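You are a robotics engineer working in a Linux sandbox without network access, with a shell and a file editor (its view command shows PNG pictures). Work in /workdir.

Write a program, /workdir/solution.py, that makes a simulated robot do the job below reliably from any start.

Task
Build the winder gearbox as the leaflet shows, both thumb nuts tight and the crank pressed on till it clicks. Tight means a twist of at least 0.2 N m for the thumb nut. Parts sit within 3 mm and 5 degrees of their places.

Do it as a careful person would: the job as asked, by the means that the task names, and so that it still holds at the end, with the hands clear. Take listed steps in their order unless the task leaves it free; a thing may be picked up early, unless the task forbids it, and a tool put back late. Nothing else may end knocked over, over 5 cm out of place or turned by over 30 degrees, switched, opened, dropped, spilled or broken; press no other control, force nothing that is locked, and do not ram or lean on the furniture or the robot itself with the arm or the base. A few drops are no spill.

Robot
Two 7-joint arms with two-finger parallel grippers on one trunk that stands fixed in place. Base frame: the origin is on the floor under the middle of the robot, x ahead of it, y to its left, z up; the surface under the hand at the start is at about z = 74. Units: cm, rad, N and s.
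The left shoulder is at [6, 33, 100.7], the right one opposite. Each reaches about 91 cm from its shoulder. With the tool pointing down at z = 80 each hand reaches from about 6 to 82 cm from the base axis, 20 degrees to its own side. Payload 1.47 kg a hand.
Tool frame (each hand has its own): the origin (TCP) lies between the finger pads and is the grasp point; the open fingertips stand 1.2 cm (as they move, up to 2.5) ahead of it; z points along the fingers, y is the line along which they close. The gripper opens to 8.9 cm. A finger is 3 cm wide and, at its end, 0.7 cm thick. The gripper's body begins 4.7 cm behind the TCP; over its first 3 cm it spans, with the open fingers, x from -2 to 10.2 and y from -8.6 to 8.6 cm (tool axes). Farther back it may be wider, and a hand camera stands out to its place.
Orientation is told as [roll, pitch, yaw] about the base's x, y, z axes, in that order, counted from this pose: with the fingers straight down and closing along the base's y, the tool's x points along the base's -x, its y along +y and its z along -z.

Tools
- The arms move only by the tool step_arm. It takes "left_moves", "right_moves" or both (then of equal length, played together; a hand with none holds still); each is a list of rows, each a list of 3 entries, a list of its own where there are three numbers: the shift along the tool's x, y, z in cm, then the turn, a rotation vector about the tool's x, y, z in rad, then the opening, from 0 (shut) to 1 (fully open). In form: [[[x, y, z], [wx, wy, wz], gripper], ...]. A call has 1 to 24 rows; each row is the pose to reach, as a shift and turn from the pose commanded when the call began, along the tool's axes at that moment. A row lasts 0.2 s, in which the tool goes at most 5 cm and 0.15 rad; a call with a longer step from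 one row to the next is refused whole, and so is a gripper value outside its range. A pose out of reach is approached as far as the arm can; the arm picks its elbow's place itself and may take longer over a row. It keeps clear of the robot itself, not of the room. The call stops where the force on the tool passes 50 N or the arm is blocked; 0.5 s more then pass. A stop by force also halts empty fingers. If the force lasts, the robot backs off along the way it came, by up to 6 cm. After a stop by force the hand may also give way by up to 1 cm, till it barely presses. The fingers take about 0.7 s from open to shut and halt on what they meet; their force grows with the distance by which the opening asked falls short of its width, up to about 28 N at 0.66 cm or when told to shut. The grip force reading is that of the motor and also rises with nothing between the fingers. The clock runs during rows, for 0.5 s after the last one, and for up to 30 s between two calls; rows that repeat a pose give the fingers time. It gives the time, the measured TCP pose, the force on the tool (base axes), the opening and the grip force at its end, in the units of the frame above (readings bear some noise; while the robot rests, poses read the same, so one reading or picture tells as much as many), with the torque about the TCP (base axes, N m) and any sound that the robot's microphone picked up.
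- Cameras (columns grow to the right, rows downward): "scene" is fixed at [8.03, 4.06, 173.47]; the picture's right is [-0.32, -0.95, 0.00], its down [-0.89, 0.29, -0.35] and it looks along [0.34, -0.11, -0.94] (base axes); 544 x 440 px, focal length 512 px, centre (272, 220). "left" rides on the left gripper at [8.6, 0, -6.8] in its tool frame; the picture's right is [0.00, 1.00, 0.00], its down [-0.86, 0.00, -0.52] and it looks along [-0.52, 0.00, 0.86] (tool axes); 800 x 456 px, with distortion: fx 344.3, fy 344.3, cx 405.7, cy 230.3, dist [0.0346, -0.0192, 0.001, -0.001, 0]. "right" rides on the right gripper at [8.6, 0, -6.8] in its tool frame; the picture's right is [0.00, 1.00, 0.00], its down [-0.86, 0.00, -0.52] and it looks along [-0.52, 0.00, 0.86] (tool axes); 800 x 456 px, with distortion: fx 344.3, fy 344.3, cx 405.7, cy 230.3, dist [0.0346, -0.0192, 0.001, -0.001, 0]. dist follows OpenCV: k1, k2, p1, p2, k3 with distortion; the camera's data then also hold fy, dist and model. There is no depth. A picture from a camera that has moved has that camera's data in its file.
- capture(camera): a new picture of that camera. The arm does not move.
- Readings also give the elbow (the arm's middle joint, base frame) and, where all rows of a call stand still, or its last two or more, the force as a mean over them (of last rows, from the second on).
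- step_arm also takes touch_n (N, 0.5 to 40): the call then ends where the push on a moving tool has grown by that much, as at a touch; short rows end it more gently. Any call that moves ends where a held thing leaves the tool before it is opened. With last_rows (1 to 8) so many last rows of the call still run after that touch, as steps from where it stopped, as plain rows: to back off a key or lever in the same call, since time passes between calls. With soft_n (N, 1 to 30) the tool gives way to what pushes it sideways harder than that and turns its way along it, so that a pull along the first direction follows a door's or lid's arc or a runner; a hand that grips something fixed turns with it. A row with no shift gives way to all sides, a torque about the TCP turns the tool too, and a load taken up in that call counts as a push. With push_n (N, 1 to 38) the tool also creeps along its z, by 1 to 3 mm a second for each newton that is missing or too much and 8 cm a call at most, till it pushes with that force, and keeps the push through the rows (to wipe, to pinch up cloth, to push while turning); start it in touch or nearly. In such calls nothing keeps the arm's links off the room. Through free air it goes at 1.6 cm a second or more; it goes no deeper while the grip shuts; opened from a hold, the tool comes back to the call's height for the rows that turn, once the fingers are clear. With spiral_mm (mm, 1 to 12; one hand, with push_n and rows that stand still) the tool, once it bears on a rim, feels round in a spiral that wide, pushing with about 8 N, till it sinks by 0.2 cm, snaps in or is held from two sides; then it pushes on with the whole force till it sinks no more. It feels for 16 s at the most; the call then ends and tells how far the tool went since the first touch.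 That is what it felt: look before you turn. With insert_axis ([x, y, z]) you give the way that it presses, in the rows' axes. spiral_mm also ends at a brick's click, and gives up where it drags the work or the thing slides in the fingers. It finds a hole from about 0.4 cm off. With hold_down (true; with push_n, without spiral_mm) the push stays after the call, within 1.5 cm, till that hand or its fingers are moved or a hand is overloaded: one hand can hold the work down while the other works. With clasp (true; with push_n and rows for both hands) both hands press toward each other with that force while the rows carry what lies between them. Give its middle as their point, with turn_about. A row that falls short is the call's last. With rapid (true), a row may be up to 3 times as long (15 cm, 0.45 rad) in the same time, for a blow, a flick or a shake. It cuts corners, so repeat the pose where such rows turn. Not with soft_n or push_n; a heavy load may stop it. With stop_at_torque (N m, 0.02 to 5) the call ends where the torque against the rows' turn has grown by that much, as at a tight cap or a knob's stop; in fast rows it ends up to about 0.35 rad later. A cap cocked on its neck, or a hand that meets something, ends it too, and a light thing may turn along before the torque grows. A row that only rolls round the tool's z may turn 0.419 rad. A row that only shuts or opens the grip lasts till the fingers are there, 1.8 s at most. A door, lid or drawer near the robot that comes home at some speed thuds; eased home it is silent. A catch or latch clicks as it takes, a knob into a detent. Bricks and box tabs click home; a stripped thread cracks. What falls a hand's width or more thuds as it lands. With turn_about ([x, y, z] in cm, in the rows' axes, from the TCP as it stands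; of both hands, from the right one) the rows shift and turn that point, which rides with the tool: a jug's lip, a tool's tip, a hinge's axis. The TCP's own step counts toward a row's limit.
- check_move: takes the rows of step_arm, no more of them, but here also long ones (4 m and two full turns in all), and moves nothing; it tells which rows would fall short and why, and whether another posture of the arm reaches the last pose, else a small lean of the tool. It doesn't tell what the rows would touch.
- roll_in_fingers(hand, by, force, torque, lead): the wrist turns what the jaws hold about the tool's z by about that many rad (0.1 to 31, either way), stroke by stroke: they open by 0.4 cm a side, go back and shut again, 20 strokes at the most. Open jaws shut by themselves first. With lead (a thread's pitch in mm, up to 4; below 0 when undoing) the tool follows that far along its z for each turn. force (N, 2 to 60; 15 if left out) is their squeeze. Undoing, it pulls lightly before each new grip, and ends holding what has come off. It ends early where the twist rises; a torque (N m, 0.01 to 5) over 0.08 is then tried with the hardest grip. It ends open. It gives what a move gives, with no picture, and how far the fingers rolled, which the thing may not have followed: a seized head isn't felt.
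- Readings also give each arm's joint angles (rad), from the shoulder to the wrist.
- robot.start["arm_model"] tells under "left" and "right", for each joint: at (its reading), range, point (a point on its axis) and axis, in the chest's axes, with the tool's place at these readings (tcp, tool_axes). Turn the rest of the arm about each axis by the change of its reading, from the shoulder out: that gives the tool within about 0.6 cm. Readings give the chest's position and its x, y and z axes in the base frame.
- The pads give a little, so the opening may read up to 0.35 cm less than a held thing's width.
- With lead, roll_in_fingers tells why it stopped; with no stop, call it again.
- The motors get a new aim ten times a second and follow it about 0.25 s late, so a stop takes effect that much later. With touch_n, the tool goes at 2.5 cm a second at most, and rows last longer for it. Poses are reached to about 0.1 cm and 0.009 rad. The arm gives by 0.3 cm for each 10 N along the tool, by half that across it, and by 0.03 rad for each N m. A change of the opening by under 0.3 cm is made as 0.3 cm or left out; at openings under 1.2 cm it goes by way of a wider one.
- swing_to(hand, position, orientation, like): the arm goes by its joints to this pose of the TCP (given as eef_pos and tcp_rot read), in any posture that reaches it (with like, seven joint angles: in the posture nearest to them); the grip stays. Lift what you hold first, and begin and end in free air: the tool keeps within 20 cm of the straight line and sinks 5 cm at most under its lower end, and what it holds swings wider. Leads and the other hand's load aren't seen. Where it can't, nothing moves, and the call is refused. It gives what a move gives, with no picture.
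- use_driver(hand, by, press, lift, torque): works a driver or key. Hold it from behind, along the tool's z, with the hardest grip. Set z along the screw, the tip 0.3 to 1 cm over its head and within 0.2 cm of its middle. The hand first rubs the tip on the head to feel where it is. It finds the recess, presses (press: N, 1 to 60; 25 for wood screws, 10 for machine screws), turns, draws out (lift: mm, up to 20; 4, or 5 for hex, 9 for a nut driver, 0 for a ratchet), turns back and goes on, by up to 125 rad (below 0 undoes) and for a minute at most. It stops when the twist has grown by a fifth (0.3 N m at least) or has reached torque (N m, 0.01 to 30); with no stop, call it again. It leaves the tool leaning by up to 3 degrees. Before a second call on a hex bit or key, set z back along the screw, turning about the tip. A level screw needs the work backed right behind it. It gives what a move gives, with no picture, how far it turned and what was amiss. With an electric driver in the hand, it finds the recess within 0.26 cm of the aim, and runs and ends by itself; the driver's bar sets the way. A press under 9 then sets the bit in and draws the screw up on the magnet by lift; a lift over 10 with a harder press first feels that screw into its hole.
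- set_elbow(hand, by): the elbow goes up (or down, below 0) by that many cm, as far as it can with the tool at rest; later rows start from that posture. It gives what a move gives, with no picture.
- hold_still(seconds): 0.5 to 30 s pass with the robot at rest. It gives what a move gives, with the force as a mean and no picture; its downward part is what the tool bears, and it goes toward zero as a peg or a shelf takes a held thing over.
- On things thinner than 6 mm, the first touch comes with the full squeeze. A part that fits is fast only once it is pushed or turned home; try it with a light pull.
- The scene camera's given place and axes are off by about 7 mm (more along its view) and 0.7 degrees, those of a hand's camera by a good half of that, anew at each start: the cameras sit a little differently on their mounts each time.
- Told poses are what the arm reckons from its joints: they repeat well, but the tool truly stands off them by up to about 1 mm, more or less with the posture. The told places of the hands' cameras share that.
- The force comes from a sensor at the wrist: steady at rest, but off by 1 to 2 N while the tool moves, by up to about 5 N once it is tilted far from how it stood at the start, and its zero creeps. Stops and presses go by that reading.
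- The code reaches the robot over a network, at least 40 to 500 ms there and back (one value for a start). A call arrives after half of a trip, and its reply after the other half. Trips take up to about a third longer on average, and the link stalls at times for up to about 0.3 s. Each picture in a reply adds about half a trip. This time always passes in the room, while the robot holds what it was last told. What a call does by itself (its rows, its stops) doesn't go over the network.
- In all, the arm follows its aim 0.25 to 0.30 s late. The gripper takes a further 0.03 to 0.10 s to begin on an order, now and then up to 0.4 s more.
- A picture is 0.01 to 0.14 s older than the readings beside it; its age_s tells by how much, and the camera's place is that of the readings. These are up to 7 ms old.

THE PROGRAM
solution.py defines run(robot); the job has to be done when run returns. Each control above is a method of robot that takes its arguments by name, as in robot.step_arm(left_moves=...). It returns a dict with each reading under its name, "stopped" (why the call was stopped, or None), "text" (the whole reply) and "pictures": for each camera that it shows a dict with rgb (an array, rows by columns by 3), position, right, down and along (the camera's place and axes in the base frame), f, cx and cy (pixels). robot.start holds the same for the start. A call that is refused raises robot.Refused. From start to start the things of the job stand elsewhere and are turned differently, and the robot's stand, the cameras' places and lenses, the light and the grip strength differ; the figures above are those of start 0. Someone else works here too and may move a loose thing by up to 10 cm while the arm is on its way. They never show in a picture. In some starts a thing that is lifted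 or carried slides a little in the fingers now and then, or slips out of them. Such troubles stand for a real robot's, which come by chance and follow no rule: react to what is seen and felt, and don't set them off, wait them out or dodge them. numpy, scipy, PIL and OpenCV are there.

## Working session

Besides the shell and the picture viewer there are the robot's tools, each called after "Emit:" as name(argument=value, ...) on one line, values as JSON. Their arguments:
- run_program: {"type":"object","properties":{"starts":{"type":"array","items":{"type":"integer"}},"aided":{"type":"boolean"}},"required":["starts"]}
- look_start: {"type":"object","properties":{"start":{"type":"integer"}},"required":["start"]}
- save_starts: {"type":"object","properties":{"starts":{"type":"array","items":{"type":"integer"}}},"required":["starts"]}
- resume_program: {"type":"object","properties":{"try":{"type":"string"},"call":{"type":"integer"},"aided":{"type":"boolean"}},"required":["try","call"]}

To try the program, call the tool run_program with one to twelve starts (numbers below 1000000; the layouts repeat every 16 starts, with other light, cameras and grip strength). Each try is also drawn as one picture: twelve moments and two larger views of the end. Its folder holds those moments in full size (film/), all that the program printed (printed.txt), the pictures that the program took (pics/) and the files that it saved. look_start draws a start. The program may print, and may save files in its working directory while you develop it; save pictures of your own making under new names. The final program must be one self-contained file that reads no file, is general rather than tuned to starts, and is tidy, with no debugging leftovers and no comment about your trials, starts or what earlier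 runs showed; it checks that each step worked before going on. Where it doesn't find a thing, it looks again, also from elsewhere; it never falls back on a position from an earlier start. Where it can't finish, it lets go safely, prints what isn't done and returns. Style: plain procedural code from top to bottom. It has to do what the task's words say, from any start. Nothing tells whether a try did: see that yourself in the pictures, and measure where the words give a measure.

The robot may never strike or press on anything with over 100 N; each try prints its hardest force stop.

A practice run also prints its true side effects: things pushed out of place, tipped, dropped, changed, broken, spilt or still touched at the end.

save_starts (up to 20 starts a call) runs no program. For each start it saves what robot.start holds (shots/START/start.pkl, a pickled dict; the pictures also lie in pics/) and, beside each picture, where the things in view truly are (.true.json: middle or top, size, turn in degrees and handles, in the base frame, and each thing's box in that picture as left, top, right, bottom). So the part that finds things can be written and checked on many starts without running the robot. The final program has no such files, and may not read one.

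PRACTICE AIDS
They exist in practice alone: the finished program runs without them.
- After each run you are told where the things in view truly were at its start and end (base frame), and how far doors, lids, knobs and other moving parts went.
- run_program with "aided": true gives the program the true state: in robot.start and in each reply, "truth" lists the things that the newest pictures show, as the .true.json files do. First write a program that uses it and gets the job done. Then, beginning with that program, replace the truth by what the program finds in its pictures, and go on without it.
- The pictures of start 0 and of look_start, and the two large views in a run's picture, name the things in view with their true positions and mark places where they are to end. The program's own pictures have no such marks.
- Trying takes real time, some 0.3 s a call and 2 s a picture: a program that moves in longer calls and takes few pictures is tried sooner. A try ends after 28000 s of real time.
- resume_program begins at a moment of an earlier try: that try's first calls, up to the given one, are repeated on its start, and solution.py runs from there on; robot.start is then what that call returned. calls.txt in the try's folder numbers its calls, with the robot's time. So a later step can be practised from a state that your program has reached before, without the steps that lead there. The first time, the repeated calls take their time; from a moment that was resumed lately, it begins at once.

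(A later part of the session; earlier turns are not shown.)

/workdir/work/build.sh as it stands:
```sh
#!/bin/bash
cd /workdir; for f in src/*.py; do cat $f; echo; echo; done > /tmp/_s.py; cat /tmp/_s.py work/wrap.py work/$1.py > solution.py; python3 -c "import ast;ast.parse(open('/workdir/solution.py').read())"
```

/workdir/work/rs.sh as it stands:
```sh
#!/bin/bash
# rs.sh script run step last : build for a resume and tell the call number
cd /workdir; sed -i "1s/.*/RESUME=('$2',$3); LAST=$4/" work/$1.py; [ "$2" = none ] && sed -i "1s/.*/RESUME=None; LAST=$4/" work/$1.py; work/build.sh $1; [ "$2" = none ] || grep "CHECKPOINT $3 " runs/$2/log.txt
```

View /workdir/work/m2.png

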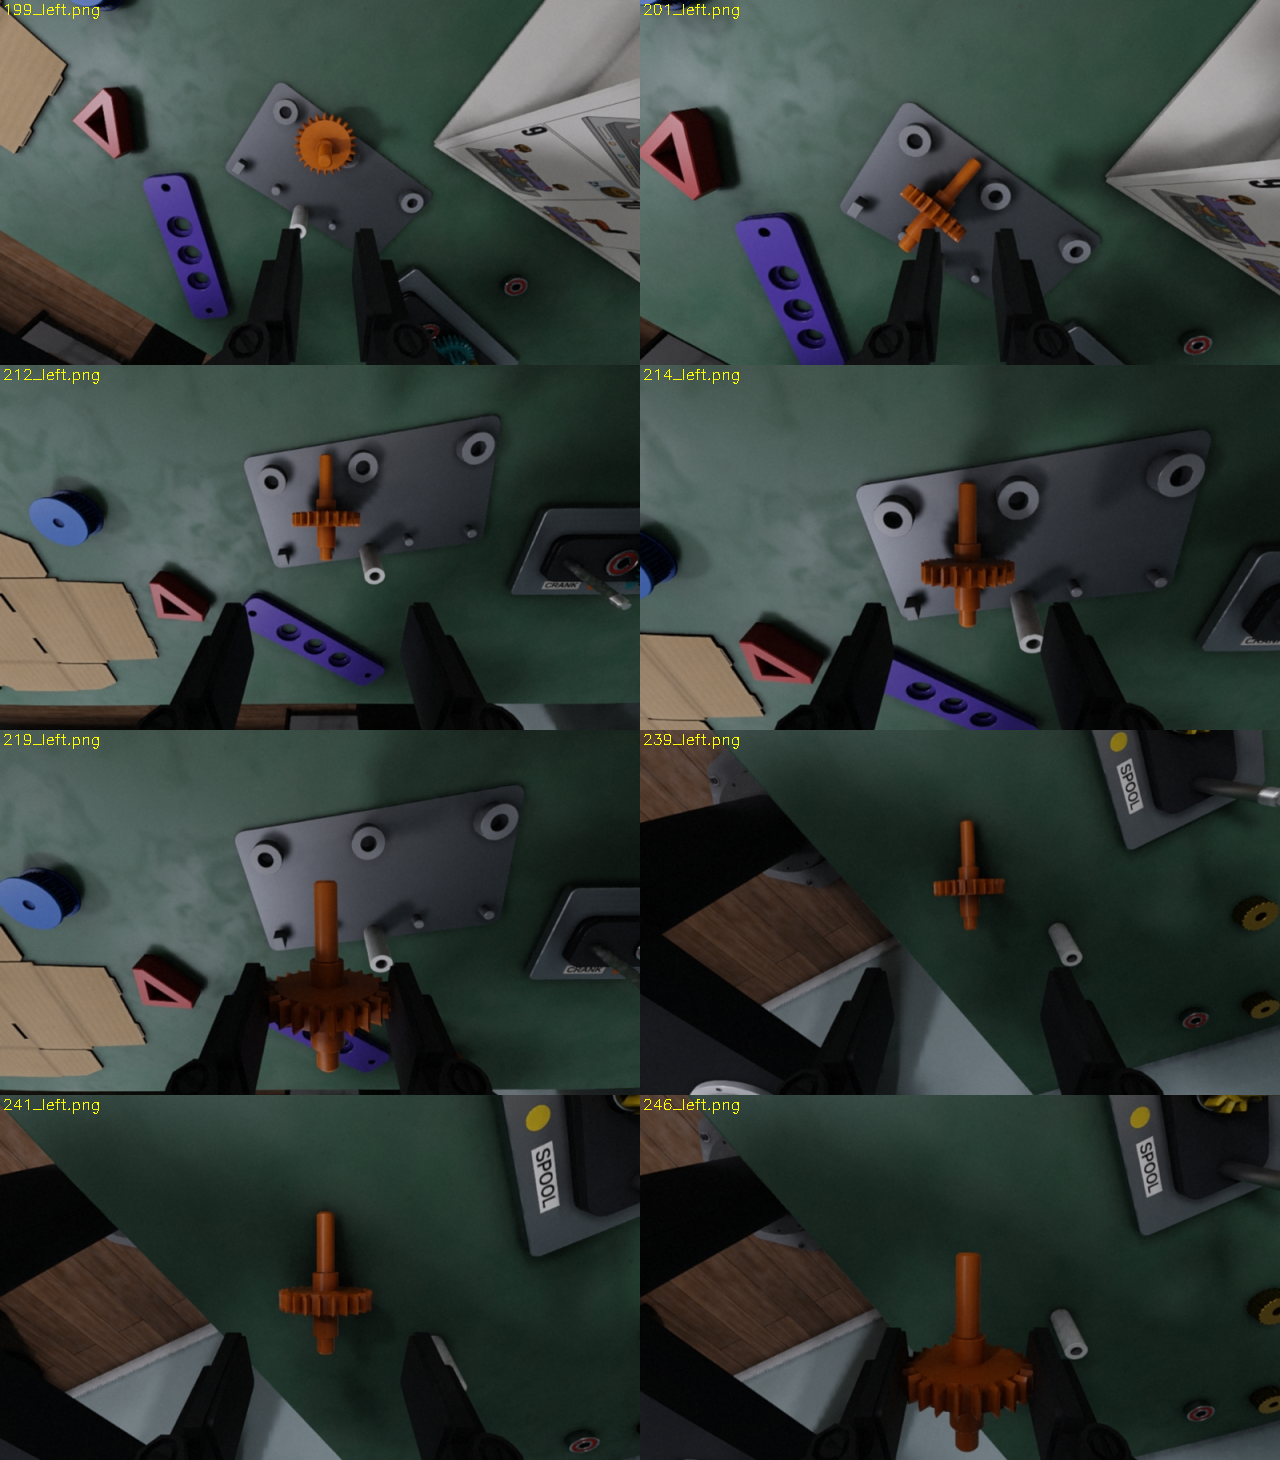

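View /workdir/work/m.png

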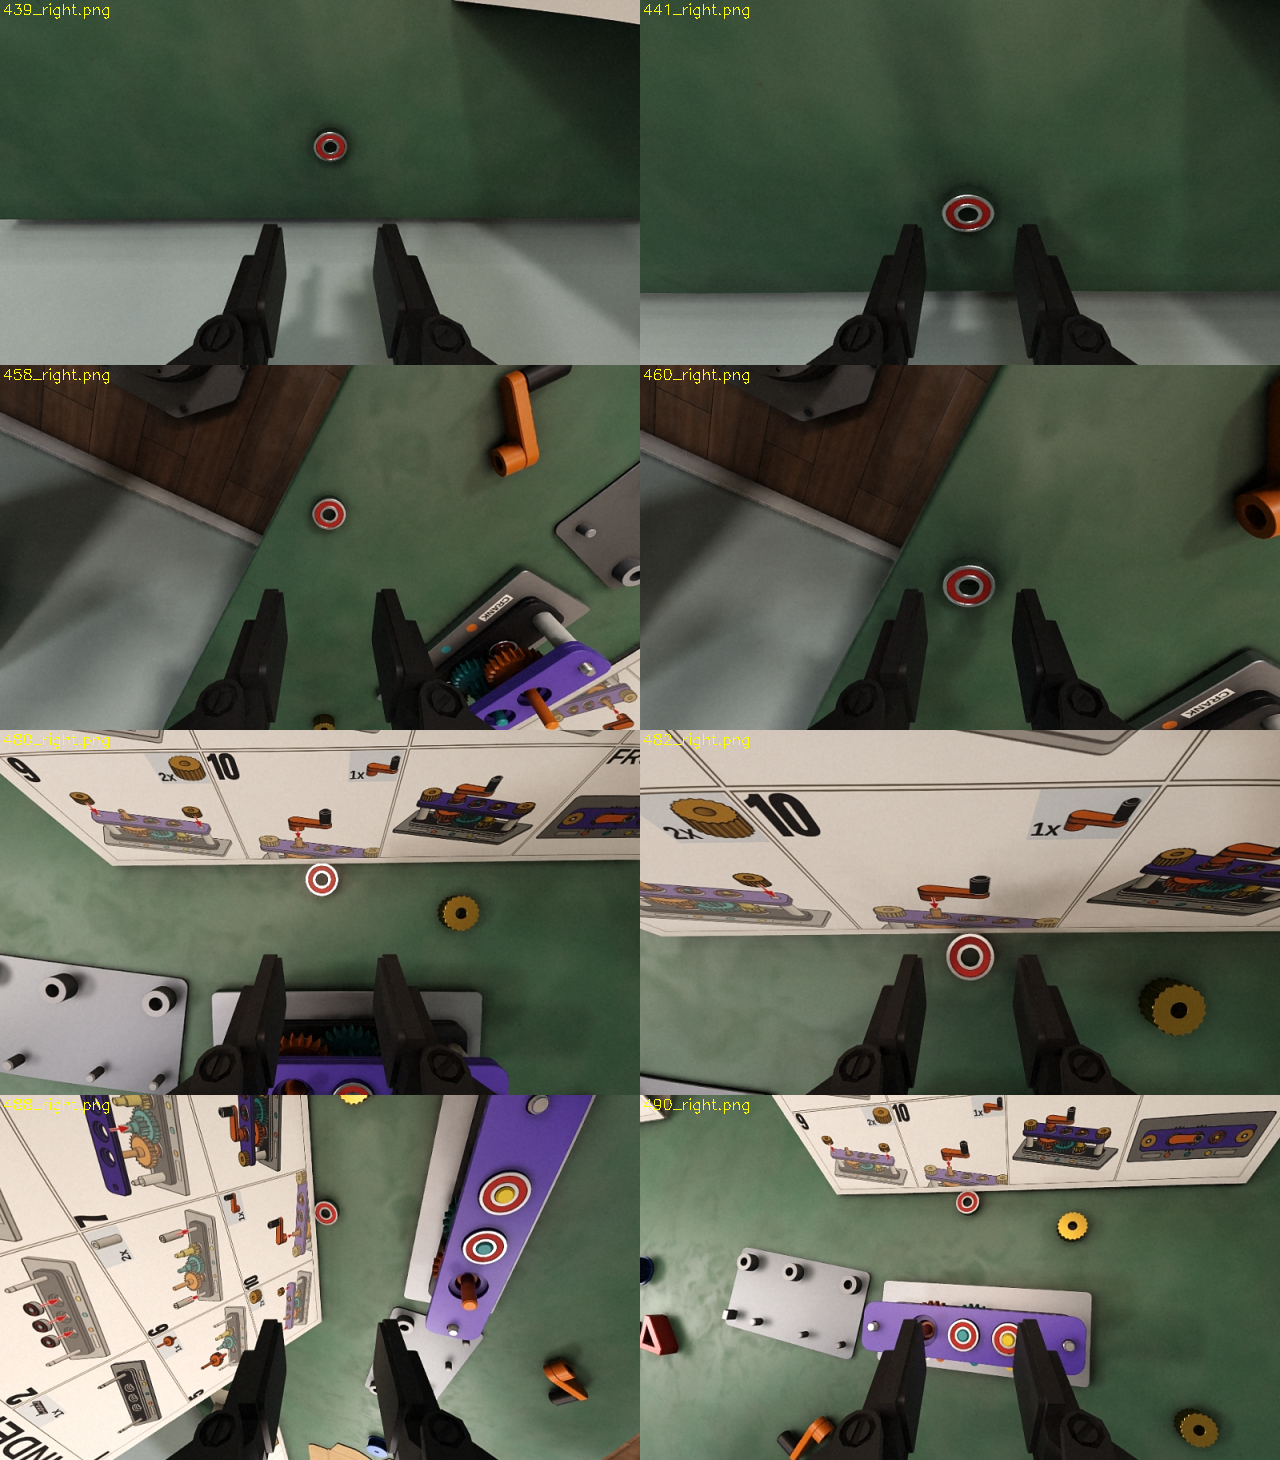

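```bash
cd /workdir; work/rs.sh e9 none 0 15; wc solution.py
```

```text
  2120  13349 105035 solution.py
```

Emit:
run_program(starts=[310,327,102])

```text
start 310: the program ran to its end; ended at 880 s after 534 calls; force stops 0; side effects: none; picture: runs/040_start310/film.png
truly, at the start (base frame, cm): crank gear middle [66.5, 11.5, 78.2], turned -142.0 degrees; double gear middle [54.3, 21.6, 77.0], turned -13.0 degrees; spool pinion middle [88.9, 18.1, 77.0], turned -157.0 degrees; ball bearing middle [64.9, -34.5, 74.4], turned -46.0 degrees; ball bearing middle [58.1, -36.4, 74.4], turned 11.0 degrees; ball bearing middle [76.7, -39.7, 74.4], turned -104.0 degrees; ball bearing middle [58.1, 2.2, 74.4], turned -178.0 degrees; ball bearing middle [79.8, -5.3, 74.4], turned 157.0 degrees; ball bearing middle [79.8, -24.0, 74.4], turned 28.0 degrees; bearing plate middle [51.8, -13.1, 74.4], turned 125.0 degrees; spacer tube middle [52.3, 1.4, 76.0], turned -48.0 degrees; spacer tube middle [66.6, 30.9, 76.0], turned -179.0 degrees; thumb nut middle [61.9, -26.6, 74.6], turned -167.0 degrees; thumb nut middle [79.4, -15.9, 74.6], turned -9.0 degrees; crank middle [54.8, 12.2, 74.9], turned 147.0 degrees
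truly, at the end (base frame, cm): 
truly, parts that move: brown mailer right front ear turns from 90 (shut) to 0 (open) degrees: -0 at the start, -0 to -0 on the way, -0 at the end; brown mailer right inner wall turns from 90 (shut) to 0 (open) degrees: 0 at the start, 0 to 0 on the way, 0 at the end
Not fitted: bearing, thumb nut, thumb nut, crank.

start 327: the program ran to its end; ended at 1093 s after 524 calls; force stops 0; side effects: none; picture: runs/040_start327/film.png
truly, at the start (base frame, cm): crank gear middle [76.3, 16.9, 78.2], turned 136.0 degrees; double gear middle [53.7, -8.3, 77.0], turned -172.0 degrees; spool pinion middle [78.8, -5.6, 77.0], turned 74.0 degrees; ball bearing middle [63.9, -29.2, 74.4], turned 156.0 degrees; ball bearing middle [89.2, -37.8, 74.4], turned -65.0 degrees; ball bearing middle [60.4, -3.9, 74.4], turned -88.0 degrees; ball bearing middle [70.6, -28.9, 74.4], turned -172.0 degrees; ball bearing middle [65.7, -46.1, 74.4], turned -73.0 degrees; ball bearing middle [79.4, -11.4, 74.4], turned 44.0 degrees; bearing plate middle [56.4, 18.3, 74.4], turned -129.0 degrees; spacer tube middle [57.0, -27.8, 76.0], turned 21.0 degrees; spacer tube middle [68.8, 13.1, 76.3], turned 155.0 degrees; thumb nut middle [72.1, -47.2, 74.6], turned 169.0 degrees; thumb nut middle [72.1, -34.1, 74.6], turned 95.0 degrees; crank middle [53.4, 4.2, 74.9], turned 63.0 degrees; red bracket middle [64.0, 31.2, 75.0], turned -98.0 degrees
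truly, at the end (base frame, cm): crank gear middle [68.6, -8.4, 79.3], turned 108.0 degrees; double gear middle [68.6, -12.0, 78.3], turned 172.0 degrees; spool pinion middle [68.6, -15.6, 78.3], turned -38.0 degrees; ball bearing middle [68.6, -8.4, 75.9], turned -16.0 degrees; ball bearing middle [68.6, -8.4, 80.8], turned 158.0 degrees; ball bearing middle [68.6, -15.6, 75.9], turned -164.0 degrees; ball bearing middle [68.6, -15.6, 80.8], turned -48.0 degrees; ball bearing middle [68.6, -12.0, 80.8], turned 73.0 degrees; bearing plate middle [68.6, -12.0, 80.4], turned -90.0 degrees; spacer tube middle [68.6, -20.2, 78.0], turned -159.0 degrees; spacer tube middle [68.6, -3.8, 78.0], turned 126.0 degrees; thumb nut middle [68.6, -3.8, 81.5], turned -112.0 degrees; thumb nut middle [68.6, -20.2, 81.5], turned -94.0 degrees; crank middle [68.6, -10.4, 84.3], turned -88.0 degrees; brown mailer right inner wall middle [59.5, 39.8, 74.1], turned to 0.0 degrees (shut 90.0, open 0.0); brown mailer right wall top middle [59.5, 43.0, 74.1], turned to 0.0 degrees (shut 90.0, open 0.0)
truly, parts that move: brown mailer right front ear turns from 90 (shut) to 0 (open) degrees: -0 at the start, -0 to -0 on the way, -0 at the end; brown mailer right inner wall turns from 90 (shut) to 0 (open) degrees: 0 at the start, 0 to 0 on the way, 0 at the end; brown mailer right wall top turns from 90 (shut) to 0 (open) degrees: 0 at the start, 0 to 0 on the way, 0 at the end; brown mailer right outer wall turns from 90 (shut) to 0 (open) degrees: 0 at the start, 0 to 0 on the way, 0 at the end
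The gearbox is built: both thumb nuts are tight and the crank has clicked.

start 102: the program ran to its end; ended at 1171 s after 542 calls; force stops 0; side effects: none; picture: runs/040_start102/film.png
truly, at the start (base frame, cm): crank gear middle [66.5, 11.5, 78.2], turned -142.0 degrees; double gear middle [54.3, 21.6, 77.0], turned -13.0 degrees; spool pinion middle [88.9, 18.1, 77.0], turned -157.0 degrees; ball bearing middle [64.9, -34.5, 74.4], turned -46.0 degrees; ball bearing middle [58.1, -36.4, 74.4], turned 11.0 degrees; ball bearing middle [76.7, -39.7, 74.4], turned -104.0 degrees; ball bearing middle [58.1, 2.2, 74.4], turned -178.0 degrees; ball bearing middle [79.8, -5.3, 74.4], turned 157.0 degrees; ball bearing middle [79.8, -24.0, 74.4], turned 28.0 degrees; bearing plate middle [51.8, -13.1, 74.4], turned 125.0 degrees; spacer tube middle [52.3, 1.4, 76.0], turned -48.0 degrees; spacer tube middle [66.6, 30.9, 76.0], turned -179.0 degrees; thumb nut middle [61.9, -26.6, 74.6], turned -167.0 degrees; thumb nut middle [79.4, -15.9, 74.6], turned -9.0 degrees; crank middle [54.8, 12.2, 74.9], turned 147.0 degrees
truly, at the end (base frame, cm): crank gear middle [68.4, -3.3, 79.3], turned 142.0 degrees; double gear middle [68.4, -6.9, 78.3], turned -77.0 degrees; spool pinion middle [68.4, -10.6, 78.3], turned -83.0 degrees; ball bearing middle [68.4, -3.3, 75.9], turned -166.0 degrees; ball bearing middle [68.4, -10.5, 80.8], turned 135.0 degrees; ball bearing middle [68.4, -10.6, 75.9], turned 123.0 degrees; ball bearing middle [68.4, -6.9, 80.8], turned 137.0 degrees; ball bearing middle [68.4, -3.3, 80.8], turned 45.0 degrees; bearing plate middle [68.4, -6.9, 80.4], turned 90.0 degrees; spacer tube middle [68.4, -15.1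, 78.0], turned -13.0 degrees; spacer tube middle [68.5, 1.3, 78.0], turned 1.0 degrees; thumb nut middle [68.4, -15.1, 81.5], turned 3.0 degrees; thumb nut middle [68.5, 1.3, 81.5], turned -7.0 degrees; crank middle [68.4, -5.3, 84.3], turned -90.0 degrees; brown mailer right inner wall middle [59.5, 44.9, 74.1], turned to 0.0 degrees (shut 90.0, open 0.0); red bracket middle [64.0, 36.2, 75.0], turned -98.0 degrees
truly, parts that move: brown mailer right front ear turns from 90 (shut) to 0 (open) degrees: -0 at the start, -0 to -0 on the way, -0 at the end; brown mailer right inner wall turns from 90 (shut) to 0 (open) degrees: 0 at the start, 0 to 0 on the way, 0 at the end
The gearbox is built: both thumb nuts are tight and the crank has clicked.
```

```bash
cd /workdir; for r in 040_start310 040_start102 040_start327; do echo == $r;  grep -E "^>> Tr|^>> While|CPU|CRASH" runs/$r/log.txt | uniq -c; done; grep -nE "PICK|Trouble|CHECKPOINT|   at " runs/040_start310/log.txt | sed -n '/CHECKPOINT 9/,$p' | cut -c1-200
```

```text
== 040_start310
      1 >> Trouble: the fingers met 0.0 cm where the bearing has 2.6.
      2 >> Trouble: the bearing is not where it was.
      1 >> Trouble: the fingers met 0.0 cm where the bearing has 2.6.
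      1 >> Trouble: the bearing is not where it was.
      1 >> Trouble: the bearing has slipped out of the fingers.
      1 >> Trouble: the fingers met 0.0 cm where the bearing has 2.6.
      1 >> Trouble: the bearing is not where it was.
      6 >> Trouble: no bearing is to be had.
      1 >> Trouble: the bearing is not where it was.
      1 CPU 102.342392382
== 040_start102
      1 >> Trouble: the spacer has slipped out of the fingers.
      1 >> Trouble: the bearing has slipped out of the fingers.
      1 CPU 83.775708493
== 040_start327
      1 CPU 74.557212296
443:CHECKPOINT 9 call 289
444:PICK bearing [ 76.522 -39.496  74.   ] [-0.  0.  1.] 0.0 right fit (0, 0, 0.24) 3.5 0.52 [-0. -0.  0.]
448:   at [ 76.797 -39.583  74.   ] [-0.  0.  1.] 0.0
451:   at [ 76.653 -39.75   74.   ] [-0.  0.  1.] 0.0
477:CHECKPOINT 10 call 311
478:PICK bearing [79.622 -5.231 74.   ] [0. 0. 1.] -0.0 right put down (0, 0, 0.24) 17.8 -2.88 [ 0.078 -0.29   0.   ]
482:   at [79.712 -5.306 74.   ] [0. 0. 1.] -0.0
485:   at [79.744 -5.307 74.   ] [0. 0. 1.] -0.0
490:>> Trouble: the fingers met 0.0 cm where the bearing has 2.6.
493:PICK bearing [79.744 -5.307 74.   ] [0. 0. 1.] -0.0 right put down (0, 0, 0.24) 20.0 -2.09 [ 0.39  -0.225  0.   ]
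497:>> Trouble: the bearing is not where it was.
506:PICK bearing [79.674 -3.756 74.   ] [0. 0. 1.] 0.0 right put down (0, 0, 0.24) 19.9 1.05 [ 0.39  -0.225  0.   ]
510:   at [79.725 -3.95  74.   ] [0. 0. 1.] -0.0
513:>> Trouble: the bearing is not where it was.
524:PICK bearing [79.588 -3.85  74.   ] [0. 0. 1.] -0.0 right put down (0, 0, 0.24) 20.3 -2.62 [ 0.225 -0.39   0.   ]
528:   at [79.68  -3.851 74.   ] [0. 0. 1.] -0.0
531:   at [79.755 -3.814 74.   ] [-0. -0.  1.] -0.0
551:PICK bearing [47.  0. 74.] [0. 0. 1.] 1.047 right fit (0, 0, 0.24) 2.5 -1.05 [0. 0. 0.]
555:   at [47.006 -0.019 74.   ] [ 0. -0.  1.] 1.047
558:   at [46.983 -0.012 74.   ] [ 0. -0.  1.] 1.047
583:CHECKPOINT 11 call 384
584:PICK bearing [ 79.917 -23.915  74.   ] [ 0. -0.  1.] -0.0 right put down (0, 0, 0.24) 16.9 -0.26 [-0.039 -0.145  0.   ]
588:   at [ 79.768 -23.942  74.   ] [ 0. -0.  1.] 0.0
591:   at [ 79.694 -23.915  74.   ] [0. 0. 1.] 0.0
596:>> Trouble: the fingers met 0.0 cm where the bearing has 2.6.
598:PICK bearing [ 79.694 -23.915  74.   ] [0. 0. 1.] 0.0 right put down (0, 0, 0.24) 17.8 0.52 [ 0.075 -0.13   0.   ]
603:>> Trouble: the bearing is not where it was.
613:PICK bearing [ 79.274 -25.487  74.   ] [0. 0. 1.] -0.0 right put down (0, 0, 0.24) 16.3 -2.09 [ 0.13  -0.075  0.   ]
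617:   at [ 79.342 -25.508  74.   ] [0. 0. 1.] -0.0
620:   at [ 79.386 -25.458  74.   ] [-0. -0.  1.] -0.0
627:>> Trouble: the bearing has slipped out of the fingers.
637:PICK bearing [ 77.253 -18.169  74.   ] [ 0. -0.  1.] -0.0 right put down (0, 0, 0.24) 22.2 -2.09 [ 0.693 -0.4    0.   ]
642:   at [ 77.287 -18.252  74.   ] [ 0. -0.  1.] -0.0
645:   at [ 77.327 -18.214  74.   ] [ 0. -0.  1.] -0.0
650:>> Trouble: the fingers met 0.0 cm where the bearing has 2.6.
653:PICK bearing [ 77.327 -18.214  74.   ] [ 0. -0.  1.] -0.0 right put down (0, 0, 0.24) 25.6 -2.62 [ 0.075 -0.13   0.   ]
657:>> Trouble: the bearing is not where it was.
666:>> Trouble: no bearing is to be had.
676:>> Trouble: no bearing is to be had.
685:>> Trouble: no bearing is to be had.
694:>> Trouble: no bearing is to be had.
703:>> Trouble: no bearing is to be had.
729:>> Trouble: no bearing is to be had.
775:PICK bearing [69.31  -2.999 81.762] [-0.994  0.04   0.106] 1.135 right put down (0, 0, 0.4) 23.7 3.1 [0. 0. 0.]
780:>> Trouble: the bearing is not where it was.
783:CHECKPOINT end call 534
```

```bash
cd /workdir; sed -n '478,497p;524,540p;584,597p;613,668p' runs/040_start310/log.txt | cut -c1-260
```

```text
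PICK bearing [79.622 -5.231 74.   ] [0. 0. 1.] -0.0 right put down (0, 0, 0.24) 17.8 -2.88 [ 0.078 -0.29   0.   ]
  #312 543s step r [68.52, -10.59, 86.92] [-0.002, -0.002, -1.571] F [-0.2, -1.0, 0.2] Mz 0.02 w 3.93    q [ 0.396  0.78  -0.08   1.194  0.059  1.173 -1.255]
  #313 546s swin r [76.48, -6.06, 87.43] [0.0, 0.3, -2.882] F [0.1, -0.9, -0.1] Mz 0.05 w 3.93    q [ 0.44   0.911 -0.117  1.051  0.072  0.887  0.086]
  view 56 right
   at [79.712 -5.306 74.   ] [0. 0. 1.] -0.0
  #315 548s step r [79.18, -5.5, 79.35] [0.0, 0.302, -2.882] F [-0.2, -0.6, -0.1] Mz 0.04 w 3.93    q [ 0.412  1.183 -0.103  0.792  0.075  0.869  0.087]
  view 57 right
   at [79.744 -5.307 74.   ] [0. 0. 1.] -0.0
  #317 550s step r [79.4, -5.37, 78.23] [0.0, 0.3, -2.882] F [0.0, -0.7, -0.3] Mz 0.05 w 3.93    q [ 0.408  1.225 -0.101  0.747  0.073  0.874  0.089]
  #318 551s step r [79.84, -5.34, 76.99] [0.0, 0.3, -2.882] F [0.0, -0.6, -0.3] Mz 0.04 w 3.93 {'touch_n': 3.5}   q [ 0.401  1.295 -0.099  0.653  0.073  0.897  0.091]
  #319 553s step r [79.83, -5.23, 77.39] [-0.002, 0.304, -2.882] F [0.3, -0.4, 1.1] Mz 0.05 w 0.0  stopped in row 1 (right hand): the held thing left the tool  q [ 0.401  1.283 -0.098  0.663  0.073  0.895  0.091]
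  #320 554s step r [79.82, -5.23, 77.37] [-0.002, 0.304, -2.882] F [0.1, -0.6, -0.4] Mz 0.05 w 3.87    q [ 0.401  1.285 -0.098  0.663  0.073  0.895  0.091]
>> Trouble: the fingers met 0.0 cm where the bearing has 2.6.
  #321 556s step r [78.07, -5.73, 83.01] [-0.002, 0.302, -2.882] F [0.2, -0.5, -0.8] Mz 0.05 w 3.87    q [ 0.421  1.047 -0.101  0.935  0.07   0.862  0.086]
  #322 557s step r [78.07, -5.7, 87.14] [-0.002, 0.304, -2.882] F [-0.2, -0.7, -0.3] Mz 0.05 w 3.87    q [ 0.419  1.007 -0.101  0.89   0.065  0.946  0.087]
PICK bearing [79.744 -5.307 74.   ] [0. 0. 1.] -0.0 right put down (0, 0, 0.24) 20.0 -2.09 [ 0.39  -0.225  0.   ]
  #323 560s step r [78.08, -5.69, 87.13] [-0.002, 0.304, -2.882] F [-0.2, -0.7, -0.4] Mz 0.05 w 3.87    q [ 0.419  1.009 -0.101  0.887  0.065  0.948  0.087]
  #324 562s swin r [77.26, -9.68, 87.02] [0.003, 0.45, -2.091] F [-0.5, -0.7, -0.4] Mz 0.02 w 3.87    q [ 0.305  0.885 -0.106  1.127  0.529  0.873 -1.093]
  view 58 right
>> Trouble: the bearing is not where it was.
PICK bearing [79.588 -3.85  74.   ] [0. 0. 1.] -0.0 right put down (0, 0, 0.24) 20.3 -2.62 [ 0.225 -0.39   0.   ]
  #345 591s step r [72.77, -6.68, 94.48] [0.325, 0.125, -1.55] F [0.0, -0.6, -0.2] Mz 0.05 w 3.87    q [ 0.447  0.639 -0.101  1.33   0.082  0.829 -1.237]
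  #346 593s swin r [75.3, -6.39, 86.95] [-0.003, 0.449, -2.621] F [-0.3, -0.6, -0.2] Mz 0.05 w 3.87    q [ 0.442  0.763 -0.117  1.389  0.278  0.564 -0.349]
  view 67 right
   at [79.68  -3.851 74.   ] [0. 0. 1.] -0.0
  #348 594s step r [78.54, -4.55, 79.12] [-0.003, 0.447, -2.62] F [-0.4, -0.5, -0.3] Mz 0.03 w 3.87    q [ 0.422  1.04  -0.094  1.127  0.272  0.548 -0.333]
  view 68 right
   at [79.755 -3.814 74.   ] [-0. -0.  1.] -0.0
  #350 596s step r [79.03, -4.25, 78.38] [-0.003, 0.449, -2.618] F [-0.4, -1.1, -0.2] Mz 0.08 w 3.87    q [ 0.421  1.079 -0.094  1.079  0.269  0.555 -0.326]
  #351 597s step r [79.53, -3.87, 77.12] [-0.003, 0.449, -2.62] F [-0.1, -0.7, -0.1] Mz 0.05 w 3.87 {'touch_n': 3.5}   q [ 0.419  1.134 -0.093  1.012  0.265  0.564 -0.318]
  #352 599s step r [79.52, -3.89, 76.99] [-0.003, 0.449, -2.618] F [-0.4, -0.7, -0.3] Mz 0.04 w 2.52    q [ 0.419  1.138 -0.093  1.011  0.265  0.562 -0.319]
  #353 600s step r [79.55, -3.95, 85.56] [-0.003, 0.447, -2.618] F [0.0, -0.5, -0.9] Mz 0.05 w 2.52    q [ 0.422  0.997 -0.108  1.019  0.241  0.698 -0.29 ]
PUT DOWN
  #354 602s swin r [63.58, -2.79, 91.86] [0.044, 0.36, -2.047] F [0.0, -0.8, -0.5] Mz 0.04 w 2.52    q [ 0.677  0.459 -0.279  1.689  0.457  0.738 -0.941]
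  #355 604s swin r [46.95, -5.0, 86.96] [0.002, 0.448, -1.571] F [0.0, -0.8, -0.4] Mz 0.02 w 2.52    q [ 0.826  0.129 -0.346  2.267  0.745  0.672 -1.66 ]
  #356 605s step r [47.05, -0.2, 79.98] [0.002, 0.447, -1.571] F [-0.3, -0.8, -0.5] Mz 0.0 w 2.52    q [ 0.826  0.356 -0.232  2.18   0.96   0.546 -1.775]
  view 69 right
PICK bearing [ 79.917 -23.915  74.   ] [ 0. -0.  1.] -0.0 right put down (0, 0, 0.24) 16.9 -0.26 [-0.039 -0.145  0.   ]
  #385 644s step r [68.47, -7.05, 86.9] [0.0, 0.002, -1.569] F [-0.2, -0.8, -0.4] Mz 0.02 w 3.93    q [ 0.463  0.84  -0.119  1.096  0.096  1.21  -1.223]
  #386 646s swin r [78.34, -23.46, 87.71] [0.003, -0.148, -0.263] F [0.0, -0.3, -0.1] Mz 0.04 w 3.93    q [ 0.19   0.962 -0.091  0.895  0.021  1.15  -2.742]
  view 73 right
   at [ 79.768 -23.942  74.   ] [ 0. -0.  1.] 0.0
  #388 649s step r [79.45, -23.84, 79.08] [0.003, -0.148, -0.265] F [-0.4, -0.3, -0.1] Mz 0.03 w 3.93    q [ 0.173  1.114 -0.073  0.867  0.01   1.025 -2.737]
  view 74 right
   at [ 79.694 -23.915  74.   ] [0. 0. 1.] 0.0
  #390 650s step r [79.5, -23.81, 78.1] [0.003, -0.148, -0.265] F [-0.3, -0.3, -0.4] Mz 0.02 w 3.93    q [ 0.173  1.133 -0.072  0.862  0.009  1.012 -2.735]
  #391 652s step r [79.7, -23.95, 76.88] [0.003, -0.148, -0.265] F [0.3, -0.7, -0.3] Mz 0.03 w 3.93 {'touch_n': 3.5}   q [ 0.168  1.164 -0.068  0.838  0.009  1.004 -2.737]
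  #392 653s step r [79.81, -23.81, 77.25] [0.005, -0.15, -0.265] F [1.0, 0.1, 3.3] Mz 0.02 w 0.0    q [ 0.169  1.162 -0.068  0.831  0.009  1.009 -2.735]
  #393 654s step r [79.76, -23.89, 77.14] [0.0, -0.15, -0.264] F [-0.1, -0.3, 3.7] Mz 0.02 w 3.93    q [ 0.169  1.166 -0.07   0.827  0.005  1.012 -2.735]
>> Trouble: the fingers met 0.0 cm where the bearing has 2.6.
  #394 656s step r [79.76, -23.9, 86.99] [0.002, -0.148, -0.264] F [0.2, -0.9, -0.5] Mz 0.04 w 3.87    q [ 0.161  1.077 -0.056  0.707 -0.009  1.222 -2.738]
PICK bearing [ 79.274 -25.487  74.   ] [0. 0. 1.] -0.0 right put down (0, 0, 0.24) 16.3 -2.09 [ 0.13  -0.075  0.   ]
  #406 680s step r [72.25, -24.83, 94.49] [0.344, 0.04, -1.564] F [-0.1, -0.5, -0.2] Mz 0.04 w 3.87    q [ 0.309  0.459 -0.223  1.621  0.145  0.728 -1.538]
  #407 682s swin r [78.45, -27.02, 87.72] [-0.005, 0.15, -2.098] F [-0.4, -0.7, 0.1] Mz 0.03 w 3.87    q [ 0.086  1.059 -0.113  0.707  0.236  1.309 -1.063]
  view 79 right
   at [ 79.342 -25.508  74.   ] [0. 0. 1.] -0.0
  #409 683s step r [79.27, -25.7, 79.03] [0.0, 0.152, -2.094] F [0.0, -0.5, -0.3] Mz 0.02 w 3.87    q [ 0.099  1.182 -0.096  0.73   0.236  1.155 -1.066]
  view 80 right
   at [ 79.386 -25.458  74.   ] [-0. -0.  1.] -0.0
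  #411 684s step r [79.23, -25.57, 77.93] [0.0, 0.15, -2.096] F [-0.2, -1.0, -0.7] Mz 0.02 w 3.87    q [ 0.103  1.197 -0.094  0.735  0.236  1.138 -1.066]
  #412 686s step r [79.43, -25.43, 76.86] [0.0, 0.15, -2.096] F [-0.3, -0.6, -0.2] Mz 0.03 w 3.87 {'touch_n': 3.5}   q [ 0.101  1.23  -0.093  0.702  0.234  1.134 -1.063]
  #413 687s step r [79.44, -25.44, 76.88] [0.0, 0.15, -2.096] F [-0.2, -0.4, 0.4] Mz 0.02 w 2.6    q [ 0.101  1.23  -0.093  0.703  0.234  1.134 -1.063]
  #414 689s step r [79.41, -25.46, 85.39] [0.0, 0.152, -2.096] F [-0.2, -0.7, -0.1] Mz 0.03 w 2.6    q [ 0.089  1.175 -0.087  0.564  0.213  1.326 -1.03 ]
PUT DOWN
  #415 691s swin r [77.7, -22.27, 85.24] [-0.016, 0.152, -1.944] F [0.7, -3.7, -3.7] Mz 0.1 w 0.0  stopped (right hand): the held thing left the tool heard: thud q [ 0.131  1.091 -0.072  0.712  0.211  1.29  -1.152]
>> Trouble: the bearing has slipped out of the fingers.
  #416 692s step r [77.9, -21.6, 87.68] [-0.002, 0.153, -1.941] F [0.3, -0.9, -0.2] Mz 0.04 w 0.0    q [ 0.138  1.086 -0.068  0.656  0.202  1.335 -1.134]
SEARCH ['bearing']
  #417 694s swin r [70.33, -23.4, 94.51] [0.348, 0.051, -1.562] F [-0.2, -0.7, -0.3] Mz 0.06 w 0.0    q [ 0.33   0.398 -0.208  1.714  0.122  0.689 -1.499]
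  view 81 right
  #419 696s swin r [63.26, -24.43, 93.3] [-0.119, 0.642, 3.1] F [0.0, -0.5, -0.4] Mz 0.08 w 0.0    q [ 0.794  0.15  -0.597  2.292  0.468  0.084 -0.22 ]
  view 82 right
  #421 700s swin r [70.35, -23.42, 94.52] [-0.344, -0.053, 1.58] F [-0.2, -0.6, -0.2] Mz 0.06 w 0.0    q [ 0.367  0.403 -0.253  1.707  0.155  0.7    1.62 ]
  view 83 right
   candidates bearing [81, 82, 83] [(0.95, 77.3, -18.2, 74.8, 1.0), (0.89, 77.3, -18.2, 74.8, 1.0)]
PICK bearing [ 77.253 -18.169  74.   ] [ 0. -0.  1.] -0.0 right put down (0, 0, 0.24) 22.2 -2.09 [ 0.693 -0.4    0.   ]
  #423 702s step r [70.34, -23.39, 94.51] [-0.344, -0.053, 1.581] F [-0.3, -0.6, -0.2] Mz 0.05 w 3.87    q [ 0.368  0.403 -0.255  1.709  0.155  0.7    1.618]
  #424 705s swin r [70.41, -24.49, 87.99] [-0.426, 0.152, 2.864] F [-0.3, -0.8, -0.6] Mz 0.04 w 3.87    q [ 0.208  0.532 -0.197  1.674  0.679  0.775 -0.161]
  #425 708s swin r [72.74, -26.06, 84.66] [0.002, 0.801, -2.096] F [-0.4, -1.1, -0.5] Mz 0.04 w 3.87    q [ 0.051  0.66  -0.145  1.641  1.21   0.848 -1.951]
  view 84 right
   at [ 77.287 -18.252  74.   ] [ 0. -0.  1.] -0.0
  #427 709s step r [75.77, -20.83, 78.76] [0.0, 0.799, -2.096] F [-0.7, -1.0, -0.6] Mz 0.01 w 3.87    q [ 0.096  0.859 -0.086  1.473  1.255  0.752 -1.941]
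  view 85 right
   at [ 77.327 -18.214  74.   ] [ 0. -0.  1.] -0.0
  #429 710s step r [76.19, -20.22, 78.03] [0.0, 0.799, -2.096] F [-0.4, -0.9, -0.3] Mz 0.04 w 3.87    q [ 0.101  0.887 -0.08   1.445  1.258  0.742 -1.939]
  #430 712s step r [76.75, -19.25, 76.95] [0.0, 0.799, -2.096] F [-0.4, -1.2, -0.2] Mz 0.04 w 3.87 {'touch_n': 3.5}   q [ 0.11   0.93  -0.07   1.403  1.26   0.726 -1.93 ]
  #431 714s step r [76.74, -19.26, 76.98] [0.0, 0.799, -2.096] F [-0.6, -1.6, 0.5] Mz 0.03 w 0.0  stopped in row 1 (right hand): the held thing left the tool  q [ 0.11   0.929 -0.07   1.403  1.262  0.726 -1.93 ]
  #432 715s step r [76.74, -19.26, 76.97] [0.0, 0.799, -2.096] F [-0.6, -1.0, -0.5] Mz 0.02 w 3.87    q [ 0.11   0.929 -0.07   1.405  1.262  0.726 -1.93 ]
>> Trouble: the fingers met 0.0 cm where the bearing has 2.6.
  #433 717s step r [74.57, -23.04, 81.12] [0.0, 0.799, -2.096] F [-0.6, -0.8, -0.7] Mz -0.01 w 3.87    q [ 0.065  0.775 -0.093  1.55   1.232  0.78  -1.948]
  #434 718s step r [74.51, -22.99, 87.18] [0.002, 0.799, -2.096] F [-0.3, -0.8, -0.4] Mz 0.03 w 3.87    q [ 0.079  0.665 -0.117  1.567  1.152  0.829 -1.838]
PICK bearing [ 77.327 -18.214  74.   ] [ 0. -0.  1.] -0.0 right put down (0, 0, 0.24) 25.6 -2.62 [ 0.075 -0.13   0.   ]
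  #435 721s step r [74.51, -22.99, 87.17] [0.0, 0.801, -2.096] F [-0.5, -0.9, -0.6] Mz 0.03 w 3.2    q [ 0.079  0.665 -0.117  1.567  1.152  0.829 -1.838]
  #436 723s swin r [75.04, -19.5, 87.67] [0.0, 0.149, -2.613] F [-0.4, -0.9, -0.1] Mz 0.04 w 3.2    q [ 0.26   0.812 -0.131  1.159  0.169  1.04  -0.429]
  view 86 right
>> Trouble: the bearing is not where it was.
SEARCH ['bearing']
  #438 726s swin r [70.0, -19.77, 94.5] [0.347, 0.071, -1.558] F [-0.1, -1.0, -0.1] Mz 0.07 w 3.2    q [ 0.391  0.407 -0.215  1.702  0.134  0.691 -1.452]
  view 87 right
  #440 728s swin r [63.01, -21.26, 93.3] [-0.157, 0.632, 3.082] F [-0.1, -0.6, -0.4] Mz 0.06 w 3.2    q [ 0.892  0.168 -0.639  2.274  0.497  0.094 -0.18 ]
  view 88 right
  #442 731s swin r [70.02, -19.72, 94.47] [-0.34, -0.068, 1.581] F [-0.3, -0.6, -0.1] Mz 0.04 w 3.2    q [ 0.428  0.417 -0.26   1.689  0.157  0.705  1.679]
  view 89 right
   candidates bearing [87, 88, 89] [(0.85, 78.1, -17.3, 74.8, 1.0), (0.8, 78.1, -17.3, 74.8, 1.0)]
>> Trouble: no bearing is to be had.
SEARCH ['bearing']
  #444 735s swin r [63.76, -20.43, 93.22] [0.161, -0.635, -0.052] F [-0.4, -0.2, -0.1] Mz 0.03 w 3.2    q [ 0.808  0.188 -0.548  2.243  0.494  0.096  2.965]
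```

```bash
cd /workdir; grep -c "met 0.0 cm where the bearing" runs/03[2-7]*/log.txt | grep -v ":0"; echo; for f in runs/03[2-7]*/log.txt runs/040*/log.txt; do awk -v f=$f '/^PICK (bearing|thumb)/{p=$0; n=0} /^>> Trouble: the fingers met [0-9]/{if(p!="") print f, p, "=>", $0}' $f; done | cut -c1-260
```

```text
runs/037_start63/log.txt PICK thumb nut [ 70.03  -33.687  74.   ] [0. 0. 1.] 0.0 right fit (0, 0, 0.3) 2.9 1.31 [0. 0. 0.] => >> Trouble: the fingers met 0.0 cm where the thumb nut has 2.7.
runs/040_start310/log.txt PICK bearing [79.622 -5.231 74.   ] [0. 0. 1.] -0.0 right put down (0, 0, 0.24) 17.8 -2.88 [ 0.078 -0.29   0.   ] => >> Trouble: the fingers met 0.0 cm where the bearing has 2.6.
runs/040_start310/log.txt PICK bearing [ 79.917 -23.915  74.   ] [ 0. -0.  1.] -0.0 right put down (0, 0, 0.24) 16.9 -0.26 [-0.039 -0.145  0.   ] => >> Trouble: the fingers met 0.0 cm where the bearing has 2.6.
runs/040_start310/log.txt PICK bearing [ 77.253 -18.169  74.   ] [ 0. -0.  1.] -0.0 right put down (0, 0, 0.24) 22.2 -2.09 [ 0.693 -0.4    0.   ] => >> Trouble: the fingers met 0.0 cm where the bearing has 2.6.
```

```bash
cd /workdir; cat runs/039_start327/pics/246_left.json; echo; grep "TOP off" runs/040_start310/log.txt | tr '\n' ' '; echo; grep -h -A12 "^PICK crank gear.*hand over" runs/03[2-7]*/log.txt | grep -E "PICK|held|fit" | cut -c1-200 | head -20; grep -h -B3 "held now" runs/03[2-7]*/log.txt | grep -c . ; for f in runs/03[2-7]*/log.txt; do awk -v f=$f '/^HAND OVER/{h=1;n=0} h&&/     fit /{n++; s=s" "$2" "$3" "$4} h&&/held now|Trouble/{print f, n, s; s=""; h=0}' $f; done | grep -E "gear|pinion" | cut -c1-200
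```

```text
{"position": [57.02, -11.17, 93.0], "right": [0.8805, -0.4741, -0.0029], "down": [-0.4049, -0.7551, 0.5157], "along": [-0.2466, -0.4529, -0.8568], "f": 344.3, "cx": 405.7, "cy": 230.3, "fy": 344.3, "dist": [0.0346, -0.0192, 0.001, -0.001, 0], "model": "radial", "age_s": 0.041}
   TOP off -0.146    TOP off -0.146    TOP off -0.156    TOP off -0.211    TOP off -0.221    TOP off -0.261    TOP off -0.168    TOP off -0.156    TOP off -0.146 
PICK crank gear [58.51  14.506 77.873] [ 0.894  0.058 -0.444] 1.623 left hand over (0, 0, 2.95) 0.0 -3.08 [0. 0. 0.]
PICK crank gear [55.05   9.423 77.464] [-0.44  -0.859 -0.262] -0.478 left hand over (0, 0, 2.95) 3.2 1.1 [0. 0. 0.]
PICK crank gear [58.692 14.469 77.829] [ 0.895  0.051 -0.443] 1.617 left hand over (0, 0, 2.95) 0.1 -3.08 [0. 0. 0.]
3799
runs/032_start36/log.txt 2  crank gear 0.69 crank gear 0.79
runs/032_start43/log.txt 2  spool pinion 0.74 spool pinion 0.79
runs/036_start45/log.txt 2  spool pinion 0.89 spool pinion 0.94
runs/036_start57/log.txt 2  crank gear 0.67 crank gear 0.73
runs/036_start59/log.txt 2  spool pinion 0.76 spool pinion 0.75
runs/036_start61/log.txt 2  spool pinion 0.88 spool pinion 0.9
runs/037_start52/log.txt 2  crank gear 0.76 crank gear 0.79
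```

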